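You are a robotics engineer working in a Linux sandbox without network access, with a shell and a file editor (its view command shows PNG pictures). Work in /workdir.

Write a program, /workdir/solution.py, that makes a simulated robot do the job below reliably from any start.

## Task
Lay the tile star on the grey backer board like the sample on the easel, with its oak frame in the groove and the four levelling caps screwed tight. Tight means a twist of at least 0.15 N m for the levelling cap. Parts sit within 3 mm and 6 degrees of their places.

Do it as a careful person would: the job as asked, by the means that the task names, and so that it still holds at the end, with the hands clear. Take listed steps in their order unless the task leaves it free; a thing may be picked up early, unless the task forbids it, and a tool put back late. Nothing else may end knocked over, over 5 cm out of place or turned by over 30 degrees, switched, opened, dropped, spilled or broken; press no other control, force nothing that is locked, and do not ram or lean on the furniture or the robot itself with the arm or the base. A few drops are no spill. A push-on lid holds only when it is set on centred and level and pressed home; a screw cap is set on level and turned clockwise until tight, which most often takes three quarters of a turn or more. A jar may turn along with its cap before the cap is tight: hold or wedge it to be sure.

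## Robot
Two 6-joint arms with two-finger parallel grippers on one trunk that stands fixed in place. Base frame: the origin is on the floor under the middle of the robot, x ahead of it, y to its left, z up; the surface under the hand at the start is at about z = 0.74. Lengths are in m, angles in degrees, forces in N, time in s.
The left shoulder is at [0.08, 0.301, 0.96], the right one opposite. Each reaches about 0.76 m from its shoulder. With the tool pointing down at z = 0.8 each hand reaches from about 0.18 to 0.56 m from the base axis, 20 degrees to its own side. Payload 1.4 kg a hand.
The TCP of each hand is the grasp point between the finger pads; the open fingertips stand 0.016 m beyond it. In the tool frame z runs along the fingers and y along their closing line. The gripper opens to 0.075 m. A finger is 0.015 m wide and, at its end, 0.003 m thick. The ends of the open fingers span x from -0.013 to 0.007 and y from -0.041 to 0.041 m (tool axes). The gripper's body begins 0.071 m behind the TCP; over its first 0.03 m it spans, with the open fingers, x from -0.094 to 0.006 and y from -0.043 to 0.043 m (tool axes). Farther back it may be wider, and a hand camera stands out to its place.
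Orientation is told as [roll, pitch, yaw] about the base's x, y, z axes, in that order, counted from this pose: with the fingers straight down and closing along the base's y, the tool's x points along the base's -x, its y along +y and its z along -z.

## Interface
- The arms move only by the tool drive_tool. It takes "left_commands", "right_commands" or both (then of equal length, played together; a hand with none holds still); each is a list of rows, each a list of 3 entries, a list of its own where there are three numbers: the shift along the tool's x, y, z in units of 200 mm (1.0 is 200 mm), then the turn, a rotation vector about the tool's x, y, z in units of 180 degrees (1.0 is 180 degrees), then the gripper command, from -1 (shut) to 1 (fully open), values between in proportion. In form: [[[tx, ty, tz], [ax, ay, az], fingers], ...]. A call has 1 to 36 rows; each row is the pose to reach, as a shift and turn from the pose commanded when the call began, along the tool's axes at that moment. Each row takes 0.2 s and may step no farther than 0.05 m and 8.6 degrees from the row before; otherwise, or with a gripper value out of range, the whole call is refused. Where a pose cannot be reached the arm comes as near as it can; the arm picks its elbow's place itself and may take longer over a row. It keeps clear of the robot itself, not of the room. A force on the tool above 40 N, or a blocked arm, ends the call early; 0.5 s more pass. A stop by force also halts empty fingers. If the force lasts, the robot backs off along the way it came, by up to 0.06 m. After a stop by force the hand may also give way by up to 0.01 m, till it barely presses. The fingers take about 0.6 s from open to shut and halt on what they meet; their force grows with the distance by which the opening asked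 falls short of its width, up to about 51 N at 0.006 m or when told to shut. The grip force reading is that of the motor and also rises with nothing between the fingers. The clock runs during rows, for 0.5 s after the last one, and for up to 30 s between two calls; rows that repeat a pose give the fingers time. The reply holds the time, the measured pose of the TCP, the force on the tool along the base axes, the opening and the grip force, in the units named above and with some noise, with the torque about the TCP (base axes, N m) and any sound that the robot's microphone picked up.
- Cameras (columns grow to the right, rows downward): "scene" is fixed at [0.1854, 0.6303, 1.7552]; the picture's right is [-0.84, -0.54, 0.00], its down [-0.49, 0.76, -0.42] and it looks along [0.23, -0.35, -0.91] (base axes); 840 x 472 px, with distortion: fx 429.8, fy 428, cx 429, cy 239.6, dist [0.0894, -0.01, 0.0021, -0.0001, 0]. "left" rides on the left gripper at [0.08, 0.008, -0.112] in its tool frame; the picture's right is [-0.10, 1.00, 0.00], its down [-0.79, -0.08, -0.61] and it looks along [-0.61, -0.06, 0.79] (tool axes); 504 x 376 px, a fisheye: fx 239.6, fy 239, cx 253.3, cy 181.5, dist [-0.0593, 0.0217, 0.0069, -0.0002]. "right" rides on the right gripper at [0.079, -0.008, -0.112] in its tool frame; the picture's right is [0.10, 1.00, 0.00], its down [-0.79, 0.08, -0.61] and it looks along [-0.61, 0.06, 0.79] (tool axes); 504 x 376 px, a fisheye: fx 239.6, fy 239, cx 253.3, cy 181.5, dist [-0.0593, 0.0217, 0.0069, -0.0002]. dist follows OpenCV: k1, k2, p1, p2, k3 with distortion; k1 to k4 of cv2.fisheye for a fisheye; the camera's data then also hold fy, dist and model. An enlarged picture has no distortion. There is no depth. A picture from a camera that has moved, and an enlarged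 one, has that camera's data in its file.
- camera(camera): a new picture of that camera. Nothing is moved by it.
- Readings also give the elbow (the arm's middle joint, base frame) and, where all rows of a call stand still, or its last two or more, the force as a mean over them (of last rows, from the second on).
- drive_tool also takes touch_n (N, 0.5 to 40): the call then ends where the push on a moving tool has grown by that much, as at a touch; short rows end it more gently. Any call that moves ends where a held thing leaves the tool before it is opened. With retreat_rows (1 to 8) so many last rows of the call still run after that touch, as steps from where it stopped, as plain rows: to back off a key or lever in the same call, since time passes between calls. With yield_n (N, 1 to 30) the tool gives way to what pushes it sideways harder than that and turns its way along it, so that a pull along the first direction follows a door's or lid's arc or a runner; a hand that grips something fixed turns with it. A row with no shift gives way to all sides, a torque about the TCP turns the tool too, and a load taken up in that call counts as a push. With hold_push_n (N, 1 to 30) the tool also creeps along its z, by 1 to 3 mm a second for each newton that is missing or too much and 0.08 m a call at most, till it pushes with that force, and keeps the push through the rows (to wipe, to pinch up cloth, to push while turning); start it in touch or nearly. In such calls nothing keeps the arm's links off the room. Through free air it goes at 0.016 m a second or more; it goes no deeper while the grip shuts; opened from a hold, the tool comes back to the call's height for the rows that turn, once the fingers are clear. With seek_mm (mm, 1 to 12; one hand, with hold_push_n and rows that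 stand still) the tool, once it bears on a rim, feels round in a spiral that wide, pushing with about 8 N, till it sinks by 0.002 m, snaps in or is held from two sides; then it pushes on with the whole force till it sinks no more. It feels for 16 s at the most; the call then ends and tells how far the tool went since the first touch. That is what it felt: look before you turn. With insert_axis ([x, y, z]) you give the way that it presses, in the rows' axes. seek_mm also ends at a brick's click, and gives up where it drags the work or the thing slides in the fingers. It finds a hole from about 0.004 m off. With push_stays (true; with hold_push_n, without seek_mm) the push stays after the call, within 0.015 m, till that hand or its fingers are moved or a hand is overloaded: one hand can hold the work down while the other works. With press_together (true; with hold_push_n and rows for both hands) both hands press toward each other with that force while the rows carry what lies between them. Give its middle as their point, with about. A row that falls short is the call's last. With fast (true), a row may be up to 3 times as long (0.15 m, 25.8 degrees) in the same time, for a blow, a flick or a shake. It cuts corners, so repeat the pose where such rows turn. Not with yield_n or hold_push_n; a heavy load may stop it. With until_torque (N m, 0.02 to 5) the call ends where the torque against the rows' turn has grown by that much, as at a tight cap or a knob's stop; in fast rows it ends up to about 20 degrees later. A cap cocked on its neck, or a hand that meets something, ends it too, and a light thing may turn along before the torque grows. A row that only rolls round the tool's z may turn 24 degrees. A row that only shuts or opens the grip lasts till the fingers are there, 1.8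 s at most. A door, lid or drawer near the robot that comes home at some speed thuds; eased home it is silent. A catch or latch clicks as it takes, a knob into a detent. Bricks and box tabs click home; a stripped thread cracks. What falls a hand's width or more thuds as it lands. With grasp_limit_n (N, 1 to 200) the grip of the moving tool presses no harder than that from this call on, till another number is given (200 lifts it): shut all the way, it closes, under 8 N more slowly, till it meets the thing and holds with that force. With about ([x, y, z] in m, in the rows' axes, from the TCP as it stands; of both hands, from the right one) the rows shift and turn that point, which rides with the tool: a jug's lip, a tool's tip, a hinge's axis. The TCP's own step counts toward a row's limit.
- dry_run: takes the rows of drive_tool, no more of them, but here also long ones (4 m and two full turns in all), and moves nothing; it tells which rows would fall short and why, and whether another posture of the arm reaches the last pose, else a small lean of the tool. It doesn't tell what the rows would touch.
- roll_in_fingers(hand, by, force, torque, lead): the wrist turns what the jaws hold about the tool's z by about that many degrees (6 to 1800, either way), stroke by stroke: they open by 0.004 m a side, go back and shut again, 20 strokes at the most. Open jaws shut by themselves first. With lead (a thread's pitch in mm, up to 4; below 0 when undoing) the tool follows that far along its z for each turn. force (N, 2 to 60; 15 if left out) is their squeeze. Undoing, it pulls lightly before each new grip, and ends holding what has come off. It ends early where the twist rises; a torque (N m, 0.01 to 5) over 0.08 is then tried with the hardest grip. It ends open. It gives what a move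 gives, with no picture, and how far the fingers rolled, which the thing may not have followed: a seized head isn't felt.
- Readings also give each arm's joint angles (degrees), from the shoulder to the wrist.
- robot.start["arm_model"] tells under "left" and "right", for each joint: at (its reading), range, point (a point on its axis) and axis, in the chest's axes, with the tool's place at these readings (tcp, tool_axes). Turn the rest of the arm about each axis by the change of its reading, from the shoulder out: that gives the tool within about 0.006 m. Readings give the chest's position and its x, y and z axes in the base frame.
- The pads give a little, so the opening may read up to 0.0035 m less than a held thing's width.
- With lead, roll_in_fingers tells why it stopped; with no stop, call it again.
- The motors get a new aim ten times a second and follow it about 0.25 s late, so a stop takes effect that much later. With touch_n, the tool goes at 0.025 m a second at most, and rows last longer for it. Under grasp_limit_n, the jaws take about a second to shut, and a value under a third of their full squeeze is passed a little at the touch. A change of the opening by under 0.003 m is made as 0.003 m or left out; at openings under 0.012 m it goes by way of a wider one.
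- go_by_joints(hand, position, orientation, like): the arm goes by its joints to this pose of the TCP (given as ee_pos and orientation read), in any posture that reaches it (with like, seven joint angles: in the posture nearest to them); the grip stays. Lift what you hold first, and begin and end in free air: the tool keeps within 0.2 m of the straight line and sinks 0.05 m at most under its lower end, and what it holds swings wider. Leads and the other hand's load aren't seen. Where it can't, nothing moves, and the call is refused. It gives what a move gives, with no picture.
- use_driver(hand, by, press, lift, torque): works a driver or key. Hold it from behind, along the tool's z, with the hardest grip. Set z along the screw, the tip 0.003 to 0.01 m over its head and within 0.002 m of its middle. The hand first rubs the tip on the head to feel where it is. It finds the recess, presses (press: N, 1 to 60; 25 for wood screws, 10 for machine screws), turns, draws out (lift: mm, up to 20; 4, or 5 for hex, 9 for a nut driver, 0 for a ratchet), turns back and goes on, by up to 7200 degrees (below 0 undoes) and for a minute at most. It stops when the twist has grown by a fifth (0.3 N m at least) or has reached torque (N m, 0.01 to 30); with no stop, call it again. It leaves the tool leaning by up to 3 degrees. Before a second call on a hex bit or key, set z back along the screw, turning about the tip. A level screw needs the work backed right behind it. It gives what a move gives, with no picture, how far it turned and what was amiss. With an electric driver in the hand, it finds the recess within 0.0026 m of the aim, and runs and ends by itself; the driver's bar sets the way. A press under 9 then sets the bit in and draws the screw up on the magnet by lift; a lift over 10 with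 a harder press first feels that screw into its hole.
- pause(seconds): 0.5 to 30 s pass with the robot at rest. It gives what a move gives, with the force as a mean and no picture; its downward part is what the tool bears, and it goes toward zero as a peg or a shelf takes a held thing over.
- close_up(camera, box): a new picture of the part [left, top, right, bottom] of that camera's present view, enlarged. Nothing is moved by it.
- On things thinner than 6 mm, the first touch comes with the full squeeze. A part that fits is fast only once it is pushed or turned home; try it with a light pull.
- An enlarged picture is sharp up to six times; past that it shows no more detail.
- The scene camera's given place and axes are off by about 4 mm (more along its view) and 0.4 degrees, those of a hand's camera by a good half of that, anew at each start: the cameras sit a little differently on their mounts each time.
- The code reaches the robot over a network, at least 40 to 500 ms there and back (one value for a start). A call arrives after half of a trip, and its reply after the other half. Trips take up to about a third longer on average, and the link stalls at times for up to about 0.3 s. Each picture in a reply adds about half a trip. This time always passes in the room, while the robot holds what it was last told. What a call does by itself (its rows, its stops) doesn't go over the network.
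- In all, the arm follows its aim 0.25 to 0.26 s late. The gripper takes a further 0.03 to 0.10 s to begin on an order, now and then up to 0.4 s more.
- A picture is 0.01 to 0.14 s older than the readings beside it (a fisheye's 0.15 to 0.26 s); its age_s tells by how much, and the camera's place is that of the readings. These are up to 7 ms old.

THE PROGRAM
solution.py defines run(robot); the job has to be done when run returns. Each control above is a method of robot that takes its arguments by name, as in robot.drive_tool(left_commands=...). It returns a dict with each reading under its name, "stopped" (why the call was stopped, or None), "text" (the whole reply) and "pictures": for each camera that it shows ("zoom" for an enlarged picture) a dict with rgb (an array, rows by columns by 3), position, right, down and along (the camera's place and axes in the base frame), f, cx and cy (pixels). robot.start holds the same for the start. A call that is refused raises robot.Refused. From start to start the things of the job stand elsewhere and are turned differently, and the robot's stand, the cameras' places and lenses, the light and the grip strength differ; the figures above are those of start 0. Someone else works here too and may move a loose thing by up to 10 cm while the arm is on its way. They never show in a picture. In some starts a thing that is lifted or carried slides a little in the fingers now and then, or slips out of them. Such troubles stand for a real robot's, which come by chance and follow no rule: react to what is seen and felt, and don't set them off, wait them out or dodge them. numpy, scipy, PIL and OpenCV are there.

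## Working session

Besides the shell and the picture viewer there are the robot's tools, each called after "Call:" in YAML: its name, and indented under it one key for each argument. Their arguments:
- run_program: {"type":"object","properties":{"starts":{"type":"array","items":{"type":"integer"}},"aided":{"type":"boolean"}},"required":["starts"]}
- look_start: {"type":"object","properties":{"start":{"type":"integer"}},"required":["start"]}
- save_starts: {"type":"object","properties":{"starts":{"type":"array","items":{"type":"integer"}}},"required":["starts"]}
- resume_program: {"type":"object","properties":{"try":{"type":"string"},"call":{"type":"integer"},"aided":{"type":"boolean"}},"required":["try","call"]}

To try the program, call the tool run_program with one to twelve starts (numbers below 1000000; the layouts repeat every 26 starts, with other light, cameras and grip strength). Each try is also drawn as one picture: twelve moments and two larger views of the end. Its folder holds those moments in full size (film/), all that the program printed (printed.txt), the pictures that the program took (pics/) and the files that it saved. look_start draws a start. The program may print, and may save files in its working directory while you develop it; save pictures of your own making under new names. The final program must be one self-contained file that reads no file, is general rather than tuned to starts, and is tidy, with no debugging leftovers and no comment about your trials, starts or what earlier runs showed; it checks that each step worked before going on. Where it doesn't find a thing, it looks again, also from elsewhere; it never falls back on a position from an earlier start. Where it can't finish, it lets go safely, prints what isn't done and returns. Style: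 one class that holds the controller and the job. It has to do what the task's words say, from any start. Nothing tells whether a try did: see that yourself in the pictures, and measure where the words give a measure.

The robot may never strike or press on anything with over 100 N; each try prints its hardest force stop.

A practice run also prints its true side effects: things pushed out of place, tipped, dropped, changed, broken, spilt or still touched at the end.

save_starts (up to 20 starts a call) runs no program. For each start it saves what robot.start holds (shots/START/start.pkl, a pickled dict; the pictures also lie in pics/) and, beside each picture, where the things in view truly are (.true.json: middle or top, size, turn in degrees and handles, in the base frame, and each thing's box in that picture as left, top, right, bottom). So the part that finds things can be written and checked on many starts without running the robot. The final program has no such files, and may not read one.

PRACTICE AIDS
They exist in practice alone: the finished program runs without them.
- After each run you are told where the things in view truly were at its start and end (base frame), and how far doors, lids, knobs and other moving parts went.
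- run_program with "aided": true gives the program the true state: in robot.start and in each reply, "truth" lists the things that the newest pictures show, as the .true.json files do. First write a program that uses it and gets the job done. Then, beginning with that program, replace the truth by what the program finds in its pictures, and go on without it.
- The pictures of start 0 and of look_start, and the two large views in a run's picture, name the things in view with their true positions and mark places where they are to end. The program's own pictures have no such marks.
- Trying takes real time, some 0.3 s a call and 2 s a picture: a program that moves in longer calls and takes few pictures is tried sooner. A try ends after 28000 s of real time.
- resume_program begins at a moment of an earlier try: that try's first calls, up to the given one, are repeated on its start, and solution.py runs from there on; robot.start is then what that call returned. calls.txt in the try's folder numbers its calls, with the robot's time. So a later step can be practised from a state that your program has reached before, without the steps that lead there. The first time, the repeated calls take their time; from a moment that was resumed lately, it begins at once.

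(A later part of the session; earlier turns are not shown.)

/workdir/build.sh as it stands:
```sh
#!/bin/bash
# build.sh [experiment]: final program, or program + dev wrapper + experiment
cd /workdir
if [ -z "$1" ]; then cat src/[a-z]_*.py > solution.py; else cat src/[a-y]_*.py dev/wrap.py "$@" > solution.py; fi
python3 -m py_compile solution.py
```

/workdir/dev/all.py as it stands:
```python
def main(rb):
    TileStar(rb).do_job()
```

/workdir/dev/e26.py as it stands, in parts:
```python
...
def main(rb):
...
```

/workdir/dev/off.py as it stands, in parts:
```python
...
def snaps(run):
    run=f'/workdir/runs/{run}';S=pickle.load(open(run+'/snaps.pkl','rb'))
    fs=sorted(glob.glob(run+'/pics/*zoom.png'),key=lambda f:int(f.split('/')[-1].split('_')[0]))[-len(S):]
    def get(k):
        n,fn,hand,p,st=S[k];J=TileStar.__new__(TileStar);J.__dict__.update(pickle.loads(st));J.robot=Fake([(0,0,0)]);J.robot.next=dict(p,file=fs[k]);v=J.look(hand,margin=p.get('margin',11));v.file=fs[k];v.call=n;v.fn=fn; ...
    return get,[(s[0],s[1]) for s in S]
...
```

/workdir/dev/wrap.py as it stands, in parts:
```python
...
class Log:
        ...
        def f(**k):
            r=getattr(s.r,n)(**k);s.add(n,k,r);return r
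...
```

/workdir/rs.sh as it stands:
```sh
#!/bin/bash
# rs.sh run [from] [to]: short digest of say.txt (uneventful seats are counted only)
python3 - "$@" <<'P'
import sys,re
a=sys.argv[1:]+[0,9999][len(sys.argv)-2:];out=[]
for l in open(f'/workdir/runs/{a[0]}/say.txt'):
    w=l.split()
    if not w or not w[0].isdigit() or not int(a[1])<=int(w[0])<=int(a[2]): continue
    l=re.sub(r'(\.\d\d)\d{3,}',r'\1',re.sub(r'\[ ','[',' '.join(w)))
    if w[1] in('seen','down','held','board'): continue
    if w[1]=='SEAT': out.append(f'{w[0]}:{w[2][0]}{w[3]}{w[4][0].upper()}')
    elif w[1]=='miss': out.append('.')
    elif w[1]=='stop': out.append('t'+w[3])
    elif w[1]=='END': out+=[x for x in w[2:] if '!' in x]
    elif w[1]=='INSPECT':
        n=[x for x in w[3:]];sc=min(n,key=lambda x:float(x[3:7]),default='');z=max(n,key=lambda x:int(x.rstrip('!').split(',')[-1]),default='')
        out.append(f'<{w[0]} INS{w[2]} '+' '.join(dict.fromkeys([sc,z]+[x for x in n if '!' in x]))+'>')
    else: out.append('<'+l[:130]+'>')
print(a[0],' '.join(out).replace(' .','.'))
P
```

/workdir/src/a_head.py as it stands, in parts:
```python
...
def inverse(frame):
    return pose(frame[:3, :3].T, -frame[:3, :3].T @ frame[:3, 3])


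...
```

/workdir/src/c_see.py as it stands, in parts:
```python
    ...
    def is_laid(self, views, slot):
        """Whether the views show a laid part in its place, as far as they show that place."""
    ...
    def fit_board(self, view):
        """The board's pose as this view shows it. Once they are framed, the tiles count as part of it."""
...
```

Call:
run_program:
  starts: [7,11,15,16,17,18]

```text
start 7: the program crashed; ended at 228 s after 91 calls; force stops 0; side effects: none; picture: runs/045_start7/film.png
truly, at the start (base frame, m): blue and white tile middle [0.35, -0.082, 0.745], turned -136.0 degrees; green and white tile middle [0.397, -0.346, 0.745], turned -36.0 degrees; oak frame strip middle [0.753, 0.233, 0.752], turned -84.0 degrees; blue and white tile middle [0.366, 0.274, 0.745], turned -153.0 degrees; green and white tile middle [0.471, -0.228, 0.745], turned -161.0 degrees; oak frame strip middle [0.554, -0.277, 0.752], turned -77.0 degrees; blue and white tile middle [0.669, -0.073, 0.745], turned -89.0 degrees; green and white tile middle [0.325, -0.197, 0.745], turned 101.0 degrees; oak frame strip middle [0.621, 0.246, 0.752], turned -86.0 degrees; blue and white tile middle [0.455, 0.455, 0.745], turned -45.0 degrees; green and white tile middle [0.583, -0.488, 0.745], turned -65.0 degrees; oak frame strip middle [0.705, -0.304, 0.752], turned 118.0 degrees; levelling cap middle [0.498, 0.336, 0.751], turned 116.0 degrees; levelling cap middle [0.398, -0.422, 0.751], turned -95.0 degrees; levelling cap middle [0.523, 0.12, 0.751], turned -159.0 degrees; levelling cap middle [0.479, -0.378, 0.751], turned -90.0 degrees
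truly, at the end (base frame, m): blue and white tile middle [0.35, -0.082, 0.745], turned -136.0 degrees; green and white tile middle [0.397, -0.346, 0.745], turned -36.0 degrees; oak frame strip middle [0.753, 0.233, 0.752], turned -84.0 degrees; blue and white tile middle [0.452, -0.039, 0.761], turned 90.0 degrees; green and white tile middle [0.471, -0.228, 0.745], turned -161.0 degrees; oak frame strip middle [0.611, -0.038, 0.763], turned 90.0 degrees; blue and white tile middle [0.669, -0.073, 0.745], turned -89.0 degrees; green and white tile middle [0.325, -0.197, 0.745], turned 101.0 degrees; oak frame strip middle [0.621, 0.246, 0.752], turned -86.0 degrees; blue and white tile middle [0.455, 0.455, 0.745], turned -45.0 degrees; green and white tile middle [0.583, -0.488, 0.745], turned -65.0 degrees; oak frame strip middle [0.705, -0.304, 0.752], turned 118.0 degrees; levelling cap middle [0.498, 0.336, 0.751], turned 116.0 degrees; levelling cap middle [0.398, -0.422, 0.751], turned -95.0 degrees; levelling cap middle [0.523, 0.12, 0.751], turned -159.0 degrees; levelling cap middle [0.479, -0.378, 0.751], turned -90.0 degrees
Traceback (most recent call last):
  File "solution.py", line 2101, in run
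    try: main(rb)
         ~~~~^^^^
  File "solution.py", line 2104, in main
    TileStar(rb).do_job()
    ~~~~~~~~~~~~~~~~~~~^^
  File "solution.py", line 2053, in do_job
    self.work()
    ~~~~~~~~~^^
  File "solution.py", line 2017, in work
    if not self.step():
           ~~~~~~~~~^^
  File "solution.py", line 2006, in step
    self.fill(slots)
    ~~~~~~~~~^^^^^^^
  File "solution.py", line 1958, in fill
    return self.seat(start.hand, slots)
           ~~~~~~~~~^^^^^^^^^^^^^^^^^^^
  File "solution.py", line 1837, in seat
    self.suspect = not all([self.is_laid([view], each) for each in self.slots if each.part and not each.tight])
                            ~~~~~~~~~~~~^^^^^^^^^^^^^^
  File "solution.py", line 958, in is_laid
    self.lies_in(slot, found.pose); self.notes.append(f"{slot.kind[0]}{slot.quarter}:{found.score:.2f}/{found.share:.1f}/" + ",".join(f"{x:.0f}" for x in self.last) + "!" * (not (found.score > LAID_FIT[slot.kind] and self.lies_in(slot, found.pose)) and found.share > (0.3 if len(views) > 1 else 0.5)))
                                                                                                                                                                       ~~~~^~~~~~~~~~~~~~~~~~~~~~~~~~~~~~~~~~~~~~~~~~~~~~~~~~~~~~~~~~~~~~~~~~~~~~~~~~~~~~~~~~~~~~~~~~~~~~~~~~~~~~~~~~~~~~~~~~~~~~~~~~~~~~~~~
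TypeError: can't multiply sequence by non-int of type 'numpy.bool'

start 11: the program crashed; ended at 243 s after 106 calls; force stops 0; side effects: none; picture: runs/045_start11/film.png
truly, at the start (base frame, m): blue and white tile middle [0.396, 0.045, 0.745], turned 141.0 degrees; green and white tile middle [0.403, -0.113, 0.745], turned -86.0 degrees; oak frame strip middle [0.593, 0.279, 0.752], turned -80.0 degrees; blue and white tile middle [0.392, 0.278, 0.745], turned -107.0 degrees; green and white tile middle [0.424, -0.422, 0.745], turned 167.0 degrees; oak frame strip middle [0.529, -0.313, 0.752], turned -84.0 degrees; blue and white tile middle [0.637, 0.453, 0.745], turned -26.0 degrees; green and white tile middle [0.64, -0.202, 0.745], turned -107.0 degrees; oak frame strip middle [0.765, 0.184, 0.752], turned 6.0 degrees; blue and white tile middle [0.469, 0.364, 0.745], turned 94.0 degrees; green and white tile middle [0.727, -0.247, 0.745], turned 21.0 degrees; oak frame strip middle [0.636, -0.369, 0.752], turned 106.0 degrees; levelling cap middle [0.446, 0.132, 0.751], turned 97.0 degrees; levelling cap middle [0.425, -0.245, 0.751], turned 175.0 degrees; levelling cap middle [0.499, 0.233, 0.751], turned -127.0 degrees; levelling cap middle [0.38, -0.301, 0.751], turned -73.0 degrees
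truly, at the end (base frame, m): blue and white tile middle [0.565, -0.103, 0.761], turned -180.0 degrees; green and white tile middle [0.403, -0.113, 0.745], turned -86.0 degrees; oak frame strip middle [0.593, 0.279, 0.752], turned -80.0 degrees; blue and white tile middle [0.501, -0.04, 0.761], turned 90.0 degrees; green and white tile middle [0.424, -0.422, 0.745], turned 167.0 degrees; oak frame strip middle [0.661, -0.039, 0.763], turned 90.0 degrees; blue and white tile middle [0.637, 0.453, 0.745], turned -26.0 degrees; green and white tile middle [0.64, -0.202, 0.745], turned -107.0 degrees; oak frame strip middle [0.765, 0.184, 0.752], turned 6.0 degrees; blue and white tile middle [0.469, 0.364, 0.745], turned 94.0 degrees; green and white tile middle [0.727, -0.247, 0.745], turned 21.0 degrees; oak frame strip middle [0.636, -0.369, 0.752], turned 106.0 degrees; levelling cap middle [0.446, 0.132, 0.751], turned 97.0 degrees; levelling cap middle [0.425, -0.245, 0.751], turned 175.0 degrees; levelling cap middle [0.499, 0.233, 0.751], turned -127.0 degrees; levelling cap middle [0.38, -0.301, 0.751], turned -73.0 degrees
Traceback (most recent call last):
  File "solution.py", line 2101, in run
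    try: main(rb)
         ~~~~^^^^
  File "solution.py", line 2104, in main
    TileStar(rb).do_job()
    ~~~~~~~~~~~~~~~~~~~^^
  File "solution.py", line 2053, in do_job
    self.work()
    ~~~~~~~~~^^
  File "solution.py", line 2017, in work
    if not self.step():
           ~~~~~~~~~^^
  File "solution.py", line 2006, in step
    self.fill(slots)
    ~~~~~~~~~^^^^^^^
  File "solution.py", line 1958, in fill
    return self.seat(start.hand, slots)
           ~~~~~~~~~^^^^^^^^^^^^^^^^^^^
  File "solution.py", line 1837, in seat
    self.suspect = not all([self.is_laid([view], each) for each in self.slots if each.part and not each.tight])
                            ~~~~~~~~~~~~^^^^^^^^^^^^^^
  File "solution.py", line 958, in is_laid
    self.lies_in(slot, found.pose); self.notes.append(f"{slot.kind[0]}{slot.quarter}:{found.score:.2f}/{found.share:.1f}/" + ",".join(f"{x:.0f}" for x in self.last) + "!" * (not (found.score > LAID_FIT[slot.kind] and self.lies_in(slot, found.pose)) and found.share > (0.3 if len(views) > 1 else 0.5)))
                                                                                                                                                                       ~~~~^~~~~~~~~~~~~~~~~~~~~~~~~~~~~~~~~~~~~~~~~~~~~~~~~~~~~~~~~~~~~~~~~~~~~~~~~~~~~~~~~~~~~~~~~~~~~~~~~~~~~~~~~~~~~~~~~~~~~~~~~~~~~~~~~
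TypeError: can't multiply sequence by non-int of type 'numpy.bool'

start 15: the program crashed; ended at 336 s after 151 calls; force stops 0; side effects: none; picture: runs/045_start15/film.png
truly, at the start (base frame, m): blue and white tile middle [0.289, -0.073, 0.745], turned -152.0 degrees; green and white tile middle [0.481, -0.255, 0.745], turned 0.0 degrees; oak frame strip middle [0.458, 0.221, 0.752], turned -126.0 degrees; blue and white tile middle [0.485, 0.369, 0.745], turned 80.0 degrees; green and white tile middle [0.284, -0.407, 0.745], turned -88.0 degrees; oak frame strip middle [0.474, -0.608, 0.752], turned -159.0 degrees; blue and white tile middle [0.336, 0.065, 0.745], turned -3.0 degrees; green and white tile middle [0.564, -0.351, 0.745], turned 111.0 degrees; oak frame strip middle [0.697, 0.128, 0.752], turned 140.0 degrees; blue and white tile middle [0.429, 0.078, 0.745], turned 2.0 degrees; green and white tile middle [0.451, -0.389, 0.745], turned -21.0 degrees; oak frame strip middle [0.375, -0.318, 0.752], turned 85.0 degrees; levelling cap middle [0.34, 0.194, 0.751], turned -90.0 degrees; levelling cap middle [0.507, -0.471, 0.751], turned 175.0 degrees; levelling cap middle [0.267, 0.293, 0.751], turned -5.0 degrees; levelling cap middle [0.308, -0.331, 0.751], turned -62.0 degrees
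truly, at the end (base frame, m): blue and white tile middle [0.466, -0.154, 0.761], turned -180.0 degrees; green and white tile middle [0.401, -0.151, 0.761], turned 180.0 degrees; oak frame strip middle [0.458, 0.221, 0.752], turned -126.0 degrees; blue and white tile middle [0.465, -0.027, 0.761], turned 0.0 degrees; green and white tile middle [0.284, -0.407, 0.745], turned -88.0 degrees; oak frame strip middle [0.474, -0.608, 0.752], turned -159.0 degrees; blue and white tile middle [0.526, -0.09, 0.761], turned -90.0 degrees; green and white tile middle [0.564, -0.351, 0.745], turned 111.0 degrees; oak frame strip middle [0.697, 0.128, 0.752], turned 140.0 degrees; blue and white tile middle [0.404, -0.089, 0.761], turned 89.0 degrees; green and white tile middle [0.451, -0.389, 0.745], turned -21.0 degrees; oak frame strip middle [0.375, -0.318, 0.752], turned 85.0 degrees; levelling cap middle [0.34, 0.194, 0.751], turned -90.0 degrees; levelling cap middle [0.507, -0.471, 0.751], turned 175.0 degrees; levelling cap middle [0.267, 0.293, 0.751], turned -5.0 degrees; levelling cap middle [0.308, -0.331, 0.751], turned -62.0 degrees
78 Setback: a part slipped out of the fingers
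131 Setback: a part is not where it was
Traceback (most recent call last):
  File "solution.py", line 2101, in run
    try: main(rb)
         ~~~~^^^^
  File "solution.py", line 2104, in main
    TileStar(rb).do_job()
    ~~~~~~~~~~~~~~~~~~~^^
  File "solution.py", line 2053, in do_job
    self.work()
    ~~~~~~~~~^^
  File "solution.py", line 2017, in work
    if not self.step():
           ~~~~~~~~~^^
  File "solution.py", line 2006, in step
    self.fill(slots)
    ~~~~~~~~~^^^^^^^
  File "solution.py", line 1958, in fill
    return self.seat(start.hand, slots)
           ~~~~~~~~~^^^^^^^^^^^^^^^^^^^
  File "solution.py", line 1837, in seat
    self.suspect = not all([self.is_laid([view], each) for each in self.slots if each.part and not each.tight])
                            ~~~~~~~~~~~~^^^^^^^^^^^^^^
  File "solution.py", line 958, in is_laid
    self.lies_in(slot, found.pose); self.notes.append(f"{slot.kind[0]}{slot.quarter}:{found.score:.2f}/{found.share:.1f}/" + ",".join(f"{x:.0f}" for x in self.last) + "!" * (not (found.score > LAID_FIT[slot.kind] and self.lies_in(slot, found.pose)) and found.share > (0.3 if len(views) > 1 else 0.5)))
                                                                                                                                                                       ~~~~^~~~~~~~~~~~~~~~~~~~~~~~~~~~~~~~~~~~~~~~~~~~~~~~~~~~~~~~~~~~~~~~~~~~~~~~~~~~~~~~~~~~~~~~~~~~~~~~~~~~~~~~~~~~~~~~~~~~~~~~~~~~~~~~~
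TypeError: can't multiply sequence by non-int of type 'numpy.bool'

start 16: the program crashed; ended at 169 s after 89 calls; force stops 0; side effects: none; picture: runs/045_start16/film.png
truly, at the start (base frame, m): blue and white tile middle [0.362, 0.145, 0.745], turned -126.0 degrees; green and white tile middle [0.412, -0.16, 0.745], turned -95.0 degrees; oak frame strip middle [0.552, 0.236, 0.752], turned -74.0 degrees; blue and white tile middle [0.35, -0.019, 0.745], turned 138.0 degrees; green and white tile middle [0.419, -0.263, 0.745], turned 116.0 degrees; oak frame strip middle [0.574, -0.443, 0.752], turned 92.0 degrees; blue and white tile middle [0.389, 0.331, 0.745], turned -135.0 degrees; green and white tile middle [0.409, -0.361, 0.745], turned 106.0 degrees; oak frame strip middle [0.609, 0.273, 0.752], turned -89.0 degrees; blue and white tile middle [0.428, 0.233, 0.745], turned 11.0 degrees; green and white tile middle [0.384, -0.471, 0.745], turned -60.0 degrees; oak frame strip middle [0.604, -0.22, 0.752], turned 80.0 degrees; levelling cap middle [0.669, 0.385, 0.751], turned -68.0 degrees; levelling cap middle [0.332, -0.108, 0.751], turned 136.0 degrees; levelling cap middle [0.66, 0.119, 0.751], turned 158.0 degrees; levelling cap middle [0.464, -0.467, 0.751], turned 15.0 degrees
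truly, at the end (base frame, m): blue and white tile middle [0.362, 0.145, 0.745], turned -126.0 degrees; green and white tile middle [0.412, -0.16, 0.745], turned -95.0 degrees; oak frame strip middle [0.611, 0.013, 0.763], turned -90.0 degrees; blue and white tile middle [0.35, -0.019, 0.745], turned 138.0 degrees; green and white tile middle [0.419, -0.263, 0.745], turned 116.0 degrees; oak frame strip middle [0.574, -0.443, 0.752], turned 92.0 degrees; blue and white tile middle [0.451, 0.01, 0.761], turned 89.0 degrees; green and white tile middle [0.409, -0.361, 0.745], turned 106.0 degrees; oak frame strip middle [0.609, 0.273, 0.752], turned -89.0 degrees; blue and white tile middle [0.428, 0.233, 0.745], turned 11.0 degrees; green and white tile middle [0.384, -0.471, 0.745], turned -60.0 degrees; oak frame strip middle [0.604, -0.22, 0.752], turned 80.0 degrees; levelling cap middle [0.669, 0.385, 0.751], turned -68.0 degrees; levelling cap middle [0.332, -0.108, 0.751], turned 136.0 degrees; levelling cap middle [0.66, 0.119, 0.751], turned 158.0 degrees; levelling cap middle [0.464, -0.467, 0.751], turned 15.0 degrees
Traceback (most recent call last):
  File "solution.py", line 2101, in run
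    try: main(rb)
         ~~~~^^^^
  File "solution.py", line 2104, in main
    TileStar(rb).do_job()
    ~~~~~~~~~~~~~~~~~~~^^
  File "solution.py", line 2053, in do_job
    self.work()
    ~~~~~~~~~^^
  File "solution.py", line 2017, in work
    if not self.step():
           ~~~~~~~~~^^
  File "solution.py", line 2006, in step
    self.fill(slots)
    ~~~~~~~~~^^^^^^^
  File "solution.py", line 1958, in fill
    return self.seat(start.hand, slots)
           ~~~~~~~~~^^^^^^^^^^^^^^^^^^^
  File "solution.py", line 1837, in seat
    self.suspect = not all([self.is_laid([view], each) for each in self.slots if each.part and not each.tight])
                            ~~~~~~~~~~~~^^^^^^^^^^^^^^
  File "solution.py", line 958, in is_laid
    self.lies_in(slot, found.pose); self.notes.append(f"{slot.kind[0]}{slot.quarter}:{found.score:.2f}/{found.share:.1f}/" + ",".join(f"{x:.0f}" for x in self.last) + "!" * (not (found.score > LAID_FIT[slot.kind] and self.lies_in(slot, found.pose)) and found.share > (0.3 if len(views) > 1 else 0.5)))
                                                                                                                                                                       ~~~~^~~~~~~~~~~~~~~~~~~~~~~~~~~~~~~~~~~~~~~~~~~~~~~~~~~~~~~~~~~~~~~~~~~~~~~~~~~~~~~~~~~~~~~~~~~~~~~~~~~~~~~~~~~~~~~~~~~~~~~~~~~~~~~~~
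TypeError: can't multiply sequence by non-int of type 'numpy.bool'

start 17: the program crashed; ended at 205 s after 90 calls; force stops 0; side effects: none; picture: runs/045_start17/film.png
truly, at the start (base frame, m): blue and white tile middle [0.405, 0.102, 0.745], turned 174.0 degrees; green and white tile middle [0.44, -0.192, 0.745], turned -124.0 degrees; oak frame strip middle [0.619, 0.313, 0.752], turned 50.0 degrees; blue and white tile middle [0.404, 0.344, 0.745], turned -69.0 degrees; green and white tile middle [0.623, -0.18, 0.745], turned 12.0 degrees; oak frame strip middle [0.639, -0.477, 0.752], turned -2.0 degrees; blue and white tile middle [0.669, 0.187, 0.745], turned -80.0 degrees; green and white tile middle [0.689, -0.309, 0.745], turned -27.0 degrees; oak frame strip middle [0.749, 0.266, 0.752], turned -75.0 degrees; blue and white tile middle [0.424, 0.237, 0.745], turned -67.0 degrees; green and white tile middle [0.401, -0.459, 0.745], turned 159.0 degrees; oak frame strip middle [0.496, -0.382, 0.752], turned -171.0 degrees; levelling cap middle [0.514, 0.232, 0.751], turned -172.0 degrees; levelling cap middle [0.366, -0.259, 0.751], turned -84.0 degrees; levelling cap middle [0.486, 0.498, 0.751], turned -4.0 degrees; levelling cap middle [0.516, -0.278, 0.751], turned -81.0 degrees
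truly, at the end (base frame, m): blue and white tile middle [0.502, 0.011, 0.761], turned 89.0 degrees; green and white tile middle [0.44, -0.192, 0.745], turned -124.0 degrees; oak frame strip middle [0.661, 0.016, 0.763], turned -90.0 degrees; blue and white tile middle [0.404, 0.344, 0.745], turned -69.0 degrees; green and white tile middle [0.623, -0.18, 0.745], turned 12.0 degrees; oak frame strip middle [0.639, -0.477, 0.752], turned -2.0 degrees; blue and white tile middle [0.669, 0.187, 0.745], turned -80.0 degrees; green and white tile middle [0.689, -0.309, 0.745], turned -27.0 degrees; oak frame strip middle [0.749, 0.266, 0.752], turned -75.0 degrees; blue and white tile middle [0.424, 0.237, 0.745], turned -67.0 degrees; green and white tile middle [0.401, -0.459, 0.745], turned 159.0 degrees; oak frame strip middle [0.496, -0.382, 0.752], turned -171.0 degrees; levelling cap middle [0.514, 0.232, 0.751], turned -172.0 degrees; levelling cap middle [0.366, -0.259, 0.751], turned -84.0 degrees; levelling cap middle [0.486, 0.498, 0.751], turned -4.0 degrees; levelling cap middle [0.516, -0.278, 0.751], turned -81.0 degrees
Traceback (most recent call last):
  File "solution.py", line 2101, in run
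    try: main(rb)
         ~~~~^^^^
  File "solution.py", line 2104, in main
    TileStar(rb).do_job()
    ~~~~~~~~~~~~~~~~~~~^^
  File "solution.py", line 2053, in do_job
    self.work()
    ~~~~~~~~~^^
  File "solution.py", line 2017, in work
    if not self.step():
           ~~~~~~~~~^^
  File "solution.py", line 2006, in step
    self.fill(slots)
    ~~~~~~~~~^^^^^^^
  File "solution.py", line 1958, in fill
    return self.seat(start.hand, slots)
           ~~~~~~~~~^^^^^^^^^^^^^^^^^^^
  File "solution.py", line 1837, in seat
    self.suspect = not all([self.is_laid([view], each) for each in self.slots if each.part and not each.tight])
                            ~~~~~~~~~~~~^^^^^^^^^^^^^^
  File "solution.py", line 958, in is_laid
    self.lies_in(slot, found.pose); self.notes.append(f"{slot.kind[0]}{slot.quarter}:{found.score:.2f}/{found.share:.1f}/" + ",".join(f"{x:.0f}" for x in self.last) + "!" * (not (found.score > LAID_FIT[slot.kind] and self.lies_in(slot, found.pose)) and found.share > (0.3 if len(views) > 1 else 0.5)))
                                                                                                                                                                       ~~~~^~~~~~~~~~~~~~~~~~~~~~~~~~~~~~~~~~~~~~~~~~~~~~~~~~~~~~~~~~~~~~~~~~~~~~~~~~~~~~~~~~~~~~~~~~~~~~~~~~~~~~~~~~~~~~~~~~~~~~~~~~~~~~~~~
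TypeError: can't multiply sequence by non-int of type 'numpy.bool'

start 18: the program crashed; ended at 301 s after 146 calls; force stops 0; side effects: none; picture: runs/045_start18/film.png
truly, at the start (base frame, m): blue and white tile middle [0.414, -0.234, 0.745], turned -52.0 degrees; green and white tile middle [0.306, -0.552, 0.745], turned -142.0 degrees; oak frame strip middle [0.282, 0.305, 0.752], turned 85.0 degrees; blue and white tile middle [0.377, 0.228, 0.745], turned -107.0 degrees; green and white tile middle [0.523, -0.509, 0.745], turned -163.0 degrees; oak frame strip middle [0.5, -0.304, 0.752], turned -97.0 degrees; blue and white tile middle [0.451, 0.126, 0.745], turned -141.0 degrees; green and white tile middle [0.63, -0.216, 0.745], turned 73.0 degrees; oak frame strip middle [0.611, 0.103, 0.752], turned -82.0 degrees; blue and white tile middle [0.338, 0.463, 0.745], turned 108.0 degrees; green and white tile middle [0.422, -0.332, 0.745], turned 85.0 degrees; oak frame strip middle [0.737, -0.335, 0.752], turned 30.0 degrees; levelling cap middle [0.48, 0.307, 0.751], turned 85.0 degrees; levelling cap middle [0.321, -0.183, 0.751], turned -111.0 degrees; levelling cap middle [0.366, 0.329, 0.751], turned 10.0 degrees; levelling cap middle [0.325, -0.3, 0.751], turned 170.0 degrees
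truly, at the end (base frame, m): blue and white tile middle [0.402, -0.04, 0.761], turned 90.0 degrees; green and white tile middle [0.306, -0.552, 0.745], turned -142.0 degrees; oak frame strip middle [0.282, 0.305, 0.752], turned 85.0 degrees; blue and white tile middle [0.465, -0.103, 0.761], turned -180.0 degrees; green and white tile middle [0.523, -0.509, 0.745], turned -163.0 degrees; oak frame strip middle [0.5, -0.304, 0.752], turned -97.0 degrees; blue and white tile middle [0.526, -0.04, 0.761], turned -90.0 degrees; green and white tile middle [0.63, -0.216, 0.745], turned 73.0 degrees; oak frame strip middle [0.611, 0.103, 0.752], turned -82.0 degrees; blue and white tile middle [0.464, 0.023, 0.761], turned 0.0 degrees; green and white tile middle [0.422, -0.332, 0.745], turned 85.0 degrees; oak frame strip middle [0.737, -0.335, 0.752], turned 30.0 degrees; levelling cap middle [0.48, 0.307, 0.751], turned 85.0 degrees; levelling cap middle [0.321, -0.183, 0.751], turned -111.0 degrees; levelling cap middle [0.366, 0.329, 0.751], turned 10.0 degrees; levelling cap middle [0.325, -0.3, 0.751], turned 170.0 degrees
65 Setback: a part slipped out of the fingers
79 Setback: a part slipped out of the fingers
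Traceback (most recent call last):
  File "solution.py", line 2101, in run
    try: main(rb)
         ~~~~^^^^
  File "solution.py", line 2104, in main
    TileStar(rb).do_job()
    ~~~~~~~~~~~~~~~~~~~^^
  File "solution.py", line 2053, in do_job
    self.work()
    ~~~~~~~~~^^
  File "solution.py", line 2017, in work
    if not self.step():
           ~~~~~~~~~^^
  File "solution.py", line 2006, in step
    self.fill(slots)
    ~~~~~~~~~^^^^^^^
  File "solution.py", line 1958, in fill
    return self.seat(start.hand, slots)
           ~~~~~~~~~^^^^^^^^^^^^^^^^^^^
  File "solution.py", line 1837, in seat
    self.suspect = not all([self.is_laid([view], each) for each in self.slots if each.part and not each.tight])
                            ~~~~~~~~~~~~^^^^^^^^^^^^^^
  File "solution.py", line 958, in is_laid
    self.lies_in(slot, found.pose); self.notes.append(f"{slot.kind[0]}{slot.quarter}:{found.score:.2f}/{found.share:.1f}/" + ",".join(f"{x:.0f}" for x in self.last) + "!" * (not (found.score > LAID_FIT[slot.kind] and self.lies_in(slot, found.pose)) and found.share > (0.3 if len(views) > 1 else 0.5)))
                                                                                                                                                                       ~~~~^~~~~~~~~~~~~~~~~~~~~~~~~~~~~~~~~~~~~~~~~~~~~~~~~~~~~~~~~~~~~~~~~~~~~~~~~~~~~~~~~~~~~~~~~~~~~~~~~~~~~~~~~~~~~~~~~~~~~~~~~~~~~~~~~
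TypeError: can't multiply sequence by non-int of type 'numpy.bool'
```

```bash
cd /workdir && python3 - <<'E'
s=open('src/c_see.py').read()
s=s.replace('''"!" * (not (found.score''','''"!" * bool(not (found.score''');open('src/c_see.py','w').write(s)
s=open('dev/wrap.py').read()
s=s.replace("    try: main(rb)\n","    try: main(rb)\n    except Exception as e: print('CRASH',repr(e)[:150],[(f.name,f.lineno) for f in traceback.extract_tb(e.__traceback__)[-3:]])\n");open('dev/wrap.py','w').write(s)
E
cat > t62.py <<'E'
from dev.off import *
for run in sys.argv[1:]:
    get,idx=snaps(run);J,v=get(len(idx)-1);J.robot.say=lambda *a:None;v.correction=J.board@inverse(J.fit_board(v));J.notes=[]
    print(run,[bool(J.is_laid([v],s)) for s in J.slots if s.part],*J.notes)
E
OMP_NUM_THREADS=1 python3 t62.py 045_start{7,11,15,16,17,18}; for s in 15 18; do ./rs.sh 045_start$s; done
```

```text
045_start7 [True, True] b2:0.93/1.0/2,1,0 s0:0.00/0.0/0,0,0
045_start11 [True, True, True] b2:0.92/1.0/3,1,0 b3:0.94/0.7/2,0,0 s0:0.00/0.0/0,0,0
045_start15 [True, True, True, True, True] b0:0.99/0.4/0,0,0 b1:0.00/0.0/0,0,0 b2:0.97/1.0/1,1,0 b3:0.98/0.9/3,1,1 g2:0.94/1.0/3,1,0
045_start16 [True, True] b2:0.94/1.0/3,1,0 s0:0.00/0.0/0,0,0
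045_start17 [True, True] b2:0.88/1.0/3,1,0 s0:0.00/0.0/0,0,0
045_start18 [True, True, True, True] b0:0.91/1.0/0,1,0 b1:0.94/0.5/2,0,0 b2:0.00/0.0/0,0,0 b3:0.95/0.5/3,1,0
045_start15 64:b3R. <78 !! Setback: a part slipped out of the fingers> <85 FOUND 0.98 1.0 blue [497.6 367.7 740. 0. 0. 170.4]> 91:b1L. 106:b0R. 120:b2L. <131 !! Setback: a part is not where it was> <137 FOUND 0.93 1.0 green [471.5 -318.2 740. 0. 0. -0.6]> 143:g2R.
045_start18 64:b2R <65 !! Setback: a part slipped out of the fingers> <72 FOUND 0.89 1.0 blue [408.9 -177.9 752.3 16.9 -17.4 94.4]> <72 MOVE blue right False [0.41 -0.18] [0.44 -0.23] 0 1.3> <79 !! Setback: a part slipped out of the fingers> <86 FOUND 0.94 1.0 blue [421.3 -224.2 740. 0. 0. 23.1]> <92 INS3 > 98:b2R. 113:b1L. 126:b3L. 139:b0L.
```

```bash
cd /workdir && ./build.sh dev/all.py; cp -r src src_bak3
```

```text
(no output)
```

Call:
run_program:
  starts: [7,11,15,16,17,18]

```text
start 7: the program ran to its end; ended at 2793 s after 866 calls; force stops 1, the hardest at 40 N; side effects: none; picture: runs/046_start7/film.png
truly, at the start (base frame, m): blue and white tile middle [0.35, -0.082, 0.745], turned -136.0 degrees; green and white tile middle [0.397, -0.346, 0.745], turned -36.0 degrees; oak frame strip middle [0.753, 0.233, 0.752], turned -84.0 degrees; blue and white tile middle [0.366, 0.274, 0.745], turned -153.0 degrees; green and white tile middle [0.471, -0.228, 0.745], turned -161.0 degrees; oak frame strip middle [0.554, -0.277, 0.752], turned -77.0 degrees; blue and white tile middle [0.669, -0.073, 0.745], turned -89.0 degrees; green and white tile middle [0.325, -0.197, 0.745], turned 101.0 degrees; oak frame strip middle [0.621, 0.246, 0.752], turned -86.0 degrees; blue and white tile middle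 [0.455, 0.455, 0.745], turned -45.0 degrees; green and white tile middle [0.583, -0.488, 0.745], turned -65.0 degrees; oak frame strip middle [0.705, -0.304, 0.752], turned 118.0 degrees; levelling cap middle [0.498, 0.336, 0.751], turned 116.0 degrees; levelling cap middle [0.398, -0.422, 0.751], turned -95.0 degrees; levelling cap middle [0.523, 0.12, 0.751], turned -159.0 degrees; levelling cap middle [0.479, -0.378, 0.751], turned -90.0 degrees
truly, at the end (base frame, m): blue and white tile middle [0.515, -0.101, 0.761], turned 180.0 degrees; green and white tile middle [0.455, 0.021, 0.761], turned 90.0 degrees; oak frame strip middle [0.508, 0.056, 0.763], turned 0.0 degrees; blue and white tile middle [0.454, -0.04, 0.761], turned 90.0 degrees; green and white tile middle [0.576, -0.101, 0.761], turned -90.0 degrees; oak frame strip middle [0.611, -0.035, 0.763], turned 90.0 degrees; blue and white tile middle [0.577, -0.041, 0.761], turned -90.0 degrees; green and white tile middle [0.454, -0.101, 0.761], turned -180.0 degrees; oak frame strip middle [0.522, -0.137, 0.763], turned 0.0 degrees; blue and white tile middle [0.516, 0.021, 0.761], turned 0.0 degrees; green and white tile middle [0.576, 0.021, 0.761], turned 0.0 degrees; oak frame strip middle [0.419, -0.047, 0.763], turned -90.0 degrees; levelling cap middle [0.485, -0.01, 0.777], turned 56.0 degrees; levelling cap middle [0.545, -0.071, 0.777], turned -19.0 degrees; levelling cap middle [0.485, -0.071, 0.777], turned -153.0 degrees; levelling cap middle [0.545, -0.01, 0.777], turned -81.0 degrees
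187 Setback: a part slipped out of the fingers
607 A green tile is not in its place
622 A green tile is not in its place
622 A frame strip is not in its place
652 A green tile is not in its place
652 A frame strip is not in its place
669 Setback: a part is not where it was
712 Setback: the hand did not get there
714 Setback: a part slipped out of the fingers
774 Setback: the fingers did not get hold
800 Setback: the fingers did not get hold
820 Setback: a part is not where it was
834 Setback: the fingers did not get hold
859 A frame strip is not in its place
865 Cannot go on: there is no way to get at a part or at its place
866 Not done: a green tile is not laid, a frame strip is not laid

start 11: the program ran to its end; ended at 2211 s after 786 calls; force stops 0; side effects: none; picture: runs/046_start11/film.png
truly, at the start (base frame, m): blue and white tile middle [0.396, 0.045, 0.745], turned 141.0 degrees; green and white tile middle [0.403, -0.113, 0.745], turned -86.0 degrees; oak frame strip middle [0.593, 0.279, 0.752], turned -80.0 degrees; blue and white tile middle [0.392, 0.278, 0.745], turned -107.0 degrees; green and white tile middle [0.424, -0.422, 0.745], turned 167.0 degrees; oak frame strip middle [0.529, -0.313, 0.752], turned -84.0 degrees; blue and white tile middle [0.637, 0.453, 0.745], turned -26.0 degrees; green and white tile middle [0.64, -0.202, 0.745], turned -107.0 degrees; oak frame strip middle [0.765, 0.184, 0.752], turned 6.0 degrees; blue and white tile middle [0.469, 0.364, 0.745], turned 94.0 degrees; green and white tile middle [0.727, -0.247, 0.745], turned 21.0 degrees; oak frame strip middle [0.636, -0.369, 0.752], turned 106.0 degrees; levelling cap middle [0.446, 0.132, 0.751], turned 97.0 degrees; levelling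 cap middle [0.425, -0.245, 0.751], turned 175.0 degrees; levelling cap middle [0.499, 0.233, 0.751], turned -127.0 degrees; levelling cap middle [0.38, -0.301, 0.751], turned -73.0 degrees
truly, at the end (base frame, m): blue and white tile middle [0.504, -0.041, 0.761], turned 90.0 degrees; green and white tile middle [0.626, -0.101, 0.761], turned -90.0 degrees; oak frame strip middle [0.469, -0.047, 0.763], turned -90.0 degrees; blue and white tile middle [0.565, -0.101, 0.761], turned -180.0 degrees; green and white tile middle [0.504, -0.101, 0.761], turned 180.0 degrees; oak frame strip middle [0.661, -0.033, 0.763], turned 90.0 degrees; blue and white tile middle [0.627, -0.04, 0.761], turned -90.0 degrees; green and white tile middle [0.504, 0.021, 0.761], turned 90.0 degrees; oak frame strip middle [0.45, 0.329, 0.752], turned 30.0 degrees; blue and white tile middle [0.565, 0.021, 0.761], turned 0.0 degrees; green and white tile middle [0.626, 0.021, 0.761], turned 0.0 degrees; oak frame strip middle [0.368, -0.071, 0.752], turned -90.0 degrees; levelling cap middle [0.446, 0.132, 0.751], turned 97.0 degrees; levelling cap middle [0.425, -0.245, 0.751], turned 175.0 degrees; levelling cap middle [0.499, 0.233, 0.751], turned -127.0 degrees; levelling cap middle [0.38, -0.301, 0.751], turned -73.0 degrees
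81 Setback: a part is not where it was
260 A green tile is not in its place
260 A green tile is not in its place
260 A frame strip is not in its place
327 Setback: the part sits awry in the fingers
353 A green tile is not in its place
353 A green tile is not in its place
353 A frame strip is not in its place
393 Setback: a part is not where it was
424 A green tile is not in its place
450 Setback: the fingers did not get hold
464 Setback: the fingers did not get hold
478 Setback: the fingers did not get hold
537 A green tile is not in its place
537 A frame strip is not in its place
589 A green tile is not in its place
589 A frame strip is not in its place
620 A green tile is not in its place
666 A green tile is not in its place
666 A frame strip is not in its place
666 A frame strip is not in its place
666 A frame strip is not in its place
729 Setback: the fingers did not get hold
742 Setback: the fingers did not get hold
755 Setback: the fingers did not get hold
785 Cannot go on: there is no way to get at a part or at its place
786 Not done: a frame strip is not laid, a frame strip is not laid, a frame strip is not laid, a levelling cap is not laid, a levelling cap is not laid, a levelling cap is not laid, a levelling cap is not laid

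start 15: the program ran to its end; ended at 1413 s after 586 calls; force stops 0; side effects: none; picture: runs/046_start15/film.png
truly, at the start (base frame, m): blue and white tile middle [0.289, -0.073, 0.745], turned -152.0 degrees; green and white tile middle [0.481, -0.255, 0.745], turned 0.0 degrees; oak frame strip middle [0.458, 0.221, 0.752], turned -126.0 degrees; blue and white tile middle [0.485, 0.369, 0.745], turned 80.0 degrees; green and white tile middle [0.284, -0.407, 0.745], turned -88.0 degrees; oak frame strip middle [0.474, -0.608, 0.752], turned -159.0 degrees; blue and white tile middle [0.336, 0.065, 0.745], turned -3.0 degrees; green and white tile middle [0.564, -0.351, 0.745], turned 111.0 degrees; oak frame strip middle [0.697, 0.128, 0.752], turned 140.0 degrees; blue and white tile middle [0.429, 0.078, 0.745], turned 2.0 degrees; green and white tile middle [0.451, -0.389, 0.745], turned -21.0 degrees; oak frame strip middle [0.375, -0.318, 0.752], turned 85.0 degrees; levelling cap middle [0.34, 0.194, 0.751], turned -90.0 degrees; levelling cap middle [0.507, -0.471, 0.751], turned 175.0 degrees; levelling cap middle [0.267, 0.293, 0.751], turned -5.0 degrees; levelling cap middle [0.308, -0.331, 0.751], turned -62.0 degrees
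truly, at the end (base frame, m): blue and white tile middle [0.465, -0.151, 0.761], turned -180.0 degrees; green and white tile middle [0.404, -0.151, 0.761], turned -180.0 degrees; oak frame strip middle [0.369, -0.097, 0.763], turned 90.0 degrees; blue and white tile middle [0.466, -0.029, 0.761], turned 0.0 degrees; green and white tile middle [0.404, -0.03, 0.761], turned 90.0 degrees; oak frame strip middle [0.561, -0.083, 0.763], turned -90.0 degrees; blue and white tile middle [0.526, -0.089, 0.761], turned -89.0 degrees; green and white tile middle [0.526, -0.029, 0.761], turned 0.0 degrees; oak frame strip middle [0.46, 0.006, 0.763], turned -180.0 degrees; blue and white tile middle [0.404, -0.09, 0.761], turned 90.0 degrees; green and white tile middle [0.526, -0.151, 0.761], turned -90.0 degrees; oak frame strip middle [0.472, -0.186, 0.763], turned 180.0 degrees; levelling cap middle [0.435, -0.06, 0.777], turned 165.0 degrees; levelling cap middle [0.495, -0.06, 0.777], turned -126.0 degrees; levelling cap middle [0.434, -0.121, 0.777], turned -1.0 degrees; levelling cap middle [0.495, -0.121, 0.777], turned 47.0 degrees
573 A green tile is not in its place
585 Cannot go on: there is no way to get at a part or at its place
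586 Not done: a green tile is not laid

start 16: the program ran to its end; ended at 1426 s after 570 calls; force stops 1, the hardest at 40 N; side effects: none; picture: runs/046_start16/film.png
truly, at the start (base frame, m): blue and white tile middle [0.362, 0.145, 0.745], turned -126.0 degrees; green and white tile middle [0.412, -0.16, 0.745], turned -95.0 degrees; oak frame strip middle [0.552, 0.236, 0.752], turned -74.0 degrees; blue and white tile middle [0.35, -0.019, 0.745], turned 138.0 degrees; green and white tile middle [0.419, -0.263, 0.745], turned 116.0 degrees; oak frame strip middle [0.574, -0.443, 0.752], turned 92.0 degrees; blue and white tile middle [0.389, 0.331, 0.745], turned -135.0 degrees; green and white tile middle [0.409, -0.361, 0.745], turned 106.0 degrees; oak frame strip middle [0.609, 0.273, 0.752], turned -89.0 degrees; blue and white tile middle [0.428, 0.233, 0.745], turned 11.0 degrees; green and white tile middle [0.384, -0.471, 0.745], turned -60.0 degrees; oak frame strip middle [0.604, -0.22, 0.752], turned 80.0 degrees; levelling cap middle [0.669, 0.385, 0.751], turned -68.0 degrees; levelling cap middle [0.332, -0.108, 0.751], turned 136.0 degrees; levelling cap middle [0.66, 0.119, 0.751], turned 158.0 degrees; levelling cap middle [0.464, -0.467, 0.751], turned 15.0 degrees
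truly, at the end (base frame, m): blue and white tile middle [0.576, 0.009, 0.761], turned -91.0 degrees; green and white tile middle [0.576, 0.071, 0.761], turned 0.0 degrees; oak frame strip middle [0.611, 0.017, 0.763], turned 90.0 degrees; blue and white tile middle [0.515, -0.051, 0.761], turned 180.0 degrees; green and white tile middle [0.454, 0.071, 0.761], turned 90.0 degrees; oak frame strip middle [0.522, -0.086, 0.763], turned -180.0 degrees; blue and white tile middle [0.454, 0.009, 0.761], turned 90.0 degrees; green and white tile middle [0.454, -0.051, 0.761], turned -180.0 degrees; oak frame strip middle [0.51, 0.106, 0.763], turned 0.0 degrees; blue and white tile middle [0.515, 0.071, 0.761], turned 0.0 degrees; green and white tile middle [0.576, -0.051, 0.761], turned -90.0 degrees; oak frame strip middle [0.419, 0.003, 0.763], turned 90.0 degrees; levelling cap middle [0.669, 0.385, 0.751], turned -68.0 degrees; levelling cap middle [0.332, -0.108, 0.751], turned 136.0 degrees; levelling cap middle [0.426, 0.381, 0.751], turned -180.0 degrees; levelling cap middle [0.464, -0.467, 0.751], turned 15.0 degrees
82 A frame strip is not in its place
102 Setback: a part is not where it was
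158 A frame strip is not in its place
238 Setback: a part is not where it was
253 Setback: a part slipped out of the fingers
294 Setback: a part slipped out of the fingers
494 A frame strip is not in its place
507 Setback: the fingers did not get hold
520 Setback: the fingers did not get hold
533 Setback: the fingers did not get hold
546 Setback: the fingers did not get hold
569 Cannot go on: there is no way to get at a part or at its place
570 Not done: a frame strip is not laid, a levelling cap is not laid, a levelling cap is not laid, a levelling cap is not laid, a levelling cap is not laid

start 17: the program ran to its end; ended at 1563 s after 629 calls; force stops 0; side effects: none; picture: runs/046_start17/film.png
truly, at the start (base frame, m): blue and white tile middle [0.405, 0.102, 0.745], turned 174.0 degrees; green and white tile middle [0.44, -0.192, 0.745], turned -124.0 degrees; oak frame strip middle [0.619, 0.313, 0.752], turned 50.0 degrees; blue and white tile middle [0.404, 0.344, 0.745], turned -69.0 degrees; green and white tile middle [0.623, -0.18, 0.745], turned 12.0 degrees; oak frame strip middle [0.639, -0.477, 0.752], turned -2.0 degrees; blue and white tile middle [0.669, 0.187, 0.745], turned -80.0 degrees; green and white tile middle [0.689, -0.309, 0.745], turned -27.0 degrees; oak frame strip middle [0.749, 0.266, 0.752], turned -75.0 degrees; blue and white tile middle [0.424, 0.237, 0.745], turned -67.0 degrees; green and white tile middle [0.401, -0.459, 0.745], turned 159.0 degrees; oak frame strip middle [0.496, -0.382, 0.752], turned -171.0 degrees; levelling cap middle [0.514, 0.232, 0.751], turned -172.0 degrees; levelling cap middle [0.366, -0.259, 0.751], turned -84.0 degrees; levelling cap middle [0.486, 0.498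, 0.751], turned -4.0 degrees; levelling cap middle [0.516, -0.278, 0.751], turned -81.0 degrees
truly, at the end (base frame, m): blue and white tile middle [0.504, 0.01, 0.761], turned 90.0 degrees; green and white tile middle [0.626, -0.051, 0.761], turned -90.0 degrees; oak frame strip middle [0.661, 0.017, 0.763], turned -90.0 degrees; blue and white tile middle [0.627, 0.01, 0.761], turned -89.0 degrees; green and white tile middle [0.504, 0.071, 0.761], turned 90.0 degrees; oak frame strip middle [0.469, 0.003, 0.763], turned 90.0 degrees; blue and white tile middle [0.565, -0.051, 0.761], turned -180.0 degrees; green and white tile middle [0.626, 0.071, 0.761], turned 0.0 degrees; oak frame strip middle [0.56, 0.106, 0.763], turned 0.0 degrees; blue and white tile middle [0.566, 0.071, 0.761], turned 0.0 degrees; green and white tile middle [0.504, -0.051, 0.761], turned 180.0 degrees; oak frame strip middle [0.572, -0.086, 0.763], turned -180.0 degrees; levelling cap middle [0.595, 0.04, 0.777], turned -176.0 degrees; levelling cap middle [0.535, -0.021, 0.777], turned -149.0 degrees; levelling cap middle [0.535, 0.04, 0.777], turned -62.0 degrees; levelling cap middle [0.595, -0.021, 0.777], turned -93.0 degrees
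629 The star is laid and framed, and its caps are tight

start 18: the program ran to its end; ended at 1973 s after 722 calls; force stops 0; side effects: none; picture: runs/046_start18/film.png
truly, at the start (base frame, m): blue and white tile middle [0.414, -0.234, 0.745], turned -52.0 degrees; green and white tile middle [0.306, -0.552, 0.745], turned -142.0 degrees; oak frame strip middle [0.282, 0.305, 0.752], turned 85.0 degrees; blue and white tile middle [0.377, 0.228, 0.745], turned -107.0 degrees; green and white tile middle [0.523, -0.509, 0.745], turned -163.0 degrees; oak frame strip middle [0.5, -0.304, 0.752], turned -97.0 degrees; blue and white tile middle [0.451, 0.126, 0.745], turned -141.0 degrees; green and white tile middle [0.63, -0.216, 0.745], turned 73.0 degrees; oak frame strip middle [0.611, 0.103, 0.752], turned -82.0 degrees; blue and white tile middle [0.338, 0.463, 0.745], turned 108.0 degrees; green and white tile middle [0.422, -0.332, 0.745], turned 85.0 degrees; oak frame strip middle [0.737, -0.335, 0.752], turned 30.0 degrees; levelling cap middle [0.48, 0.307, 0.751], turned 85.0 degrees; levelling cap middle [0.321, -0.183, 0.751], turned -111.0 degrees; levelling cap middle [0.366, 0.329, 0.751], turned 10.0 degrees; levelling cap middle [0.325, -0.3, 0.751], turned 170.0 degrees
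truly, at the end (base frame, m): blue and white tile middle [0.404, -0.041, 0.761], turned 91.0 degrees; green and white tile middle [0.404, 0.021, 0.761], turned 90.0 degrees; oak frame strip middle [0.561, -0.033, 0.763], turned -90.0 degrees; blue and white tile middle [0.465, -0.101, 0.761], turned 180.0 degrees; green and white tile middle [0.526, -0.101, 0.761], turned -90.0 degrees; oak frame strip middle [0.472, -0.136, 0.763], turned 180.0 degrees; blue and white tile middle [0.526, -0.04, 0.761], turned -90.0 degrees; green and white tile middle [0.526, 0.021, 0.761], turned 0.0 degrees; oak frame strip middle [0.369, -0.047, 0.763], turned -90.0 degrees; blue and white tile middle [0.466, 0.021, 0.761], turned 0.0 degrees; green and white tile middle [0.404, -0.101, 0.761], turned -180.0 degrees; oak frame strip middle [0.459, 0.056, 0.763], turned 0.0 degrees; levelling cap middle [0.495, -0.01, 0.777], turned 22.0 degrees; levelling cap middle [0.495, -0.071, 0.777], turned -161.0 degrees; levelling cap middle [0.435, -0.01, 0.777], turned -147.0 degrees; levelling cap middle [0.435, -0.071, 0.777], turned -52.0 degrees
61 Setback: a part is not where it was
87 Setback: a part slipped out of the fingers
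591 A green tile is not in its place
617 A green tile is not in its place
651 A green tile is not in its place
721 Cannot go on: there is no way to get at a part or at its place
722 Not done: a green tile is not laid
```

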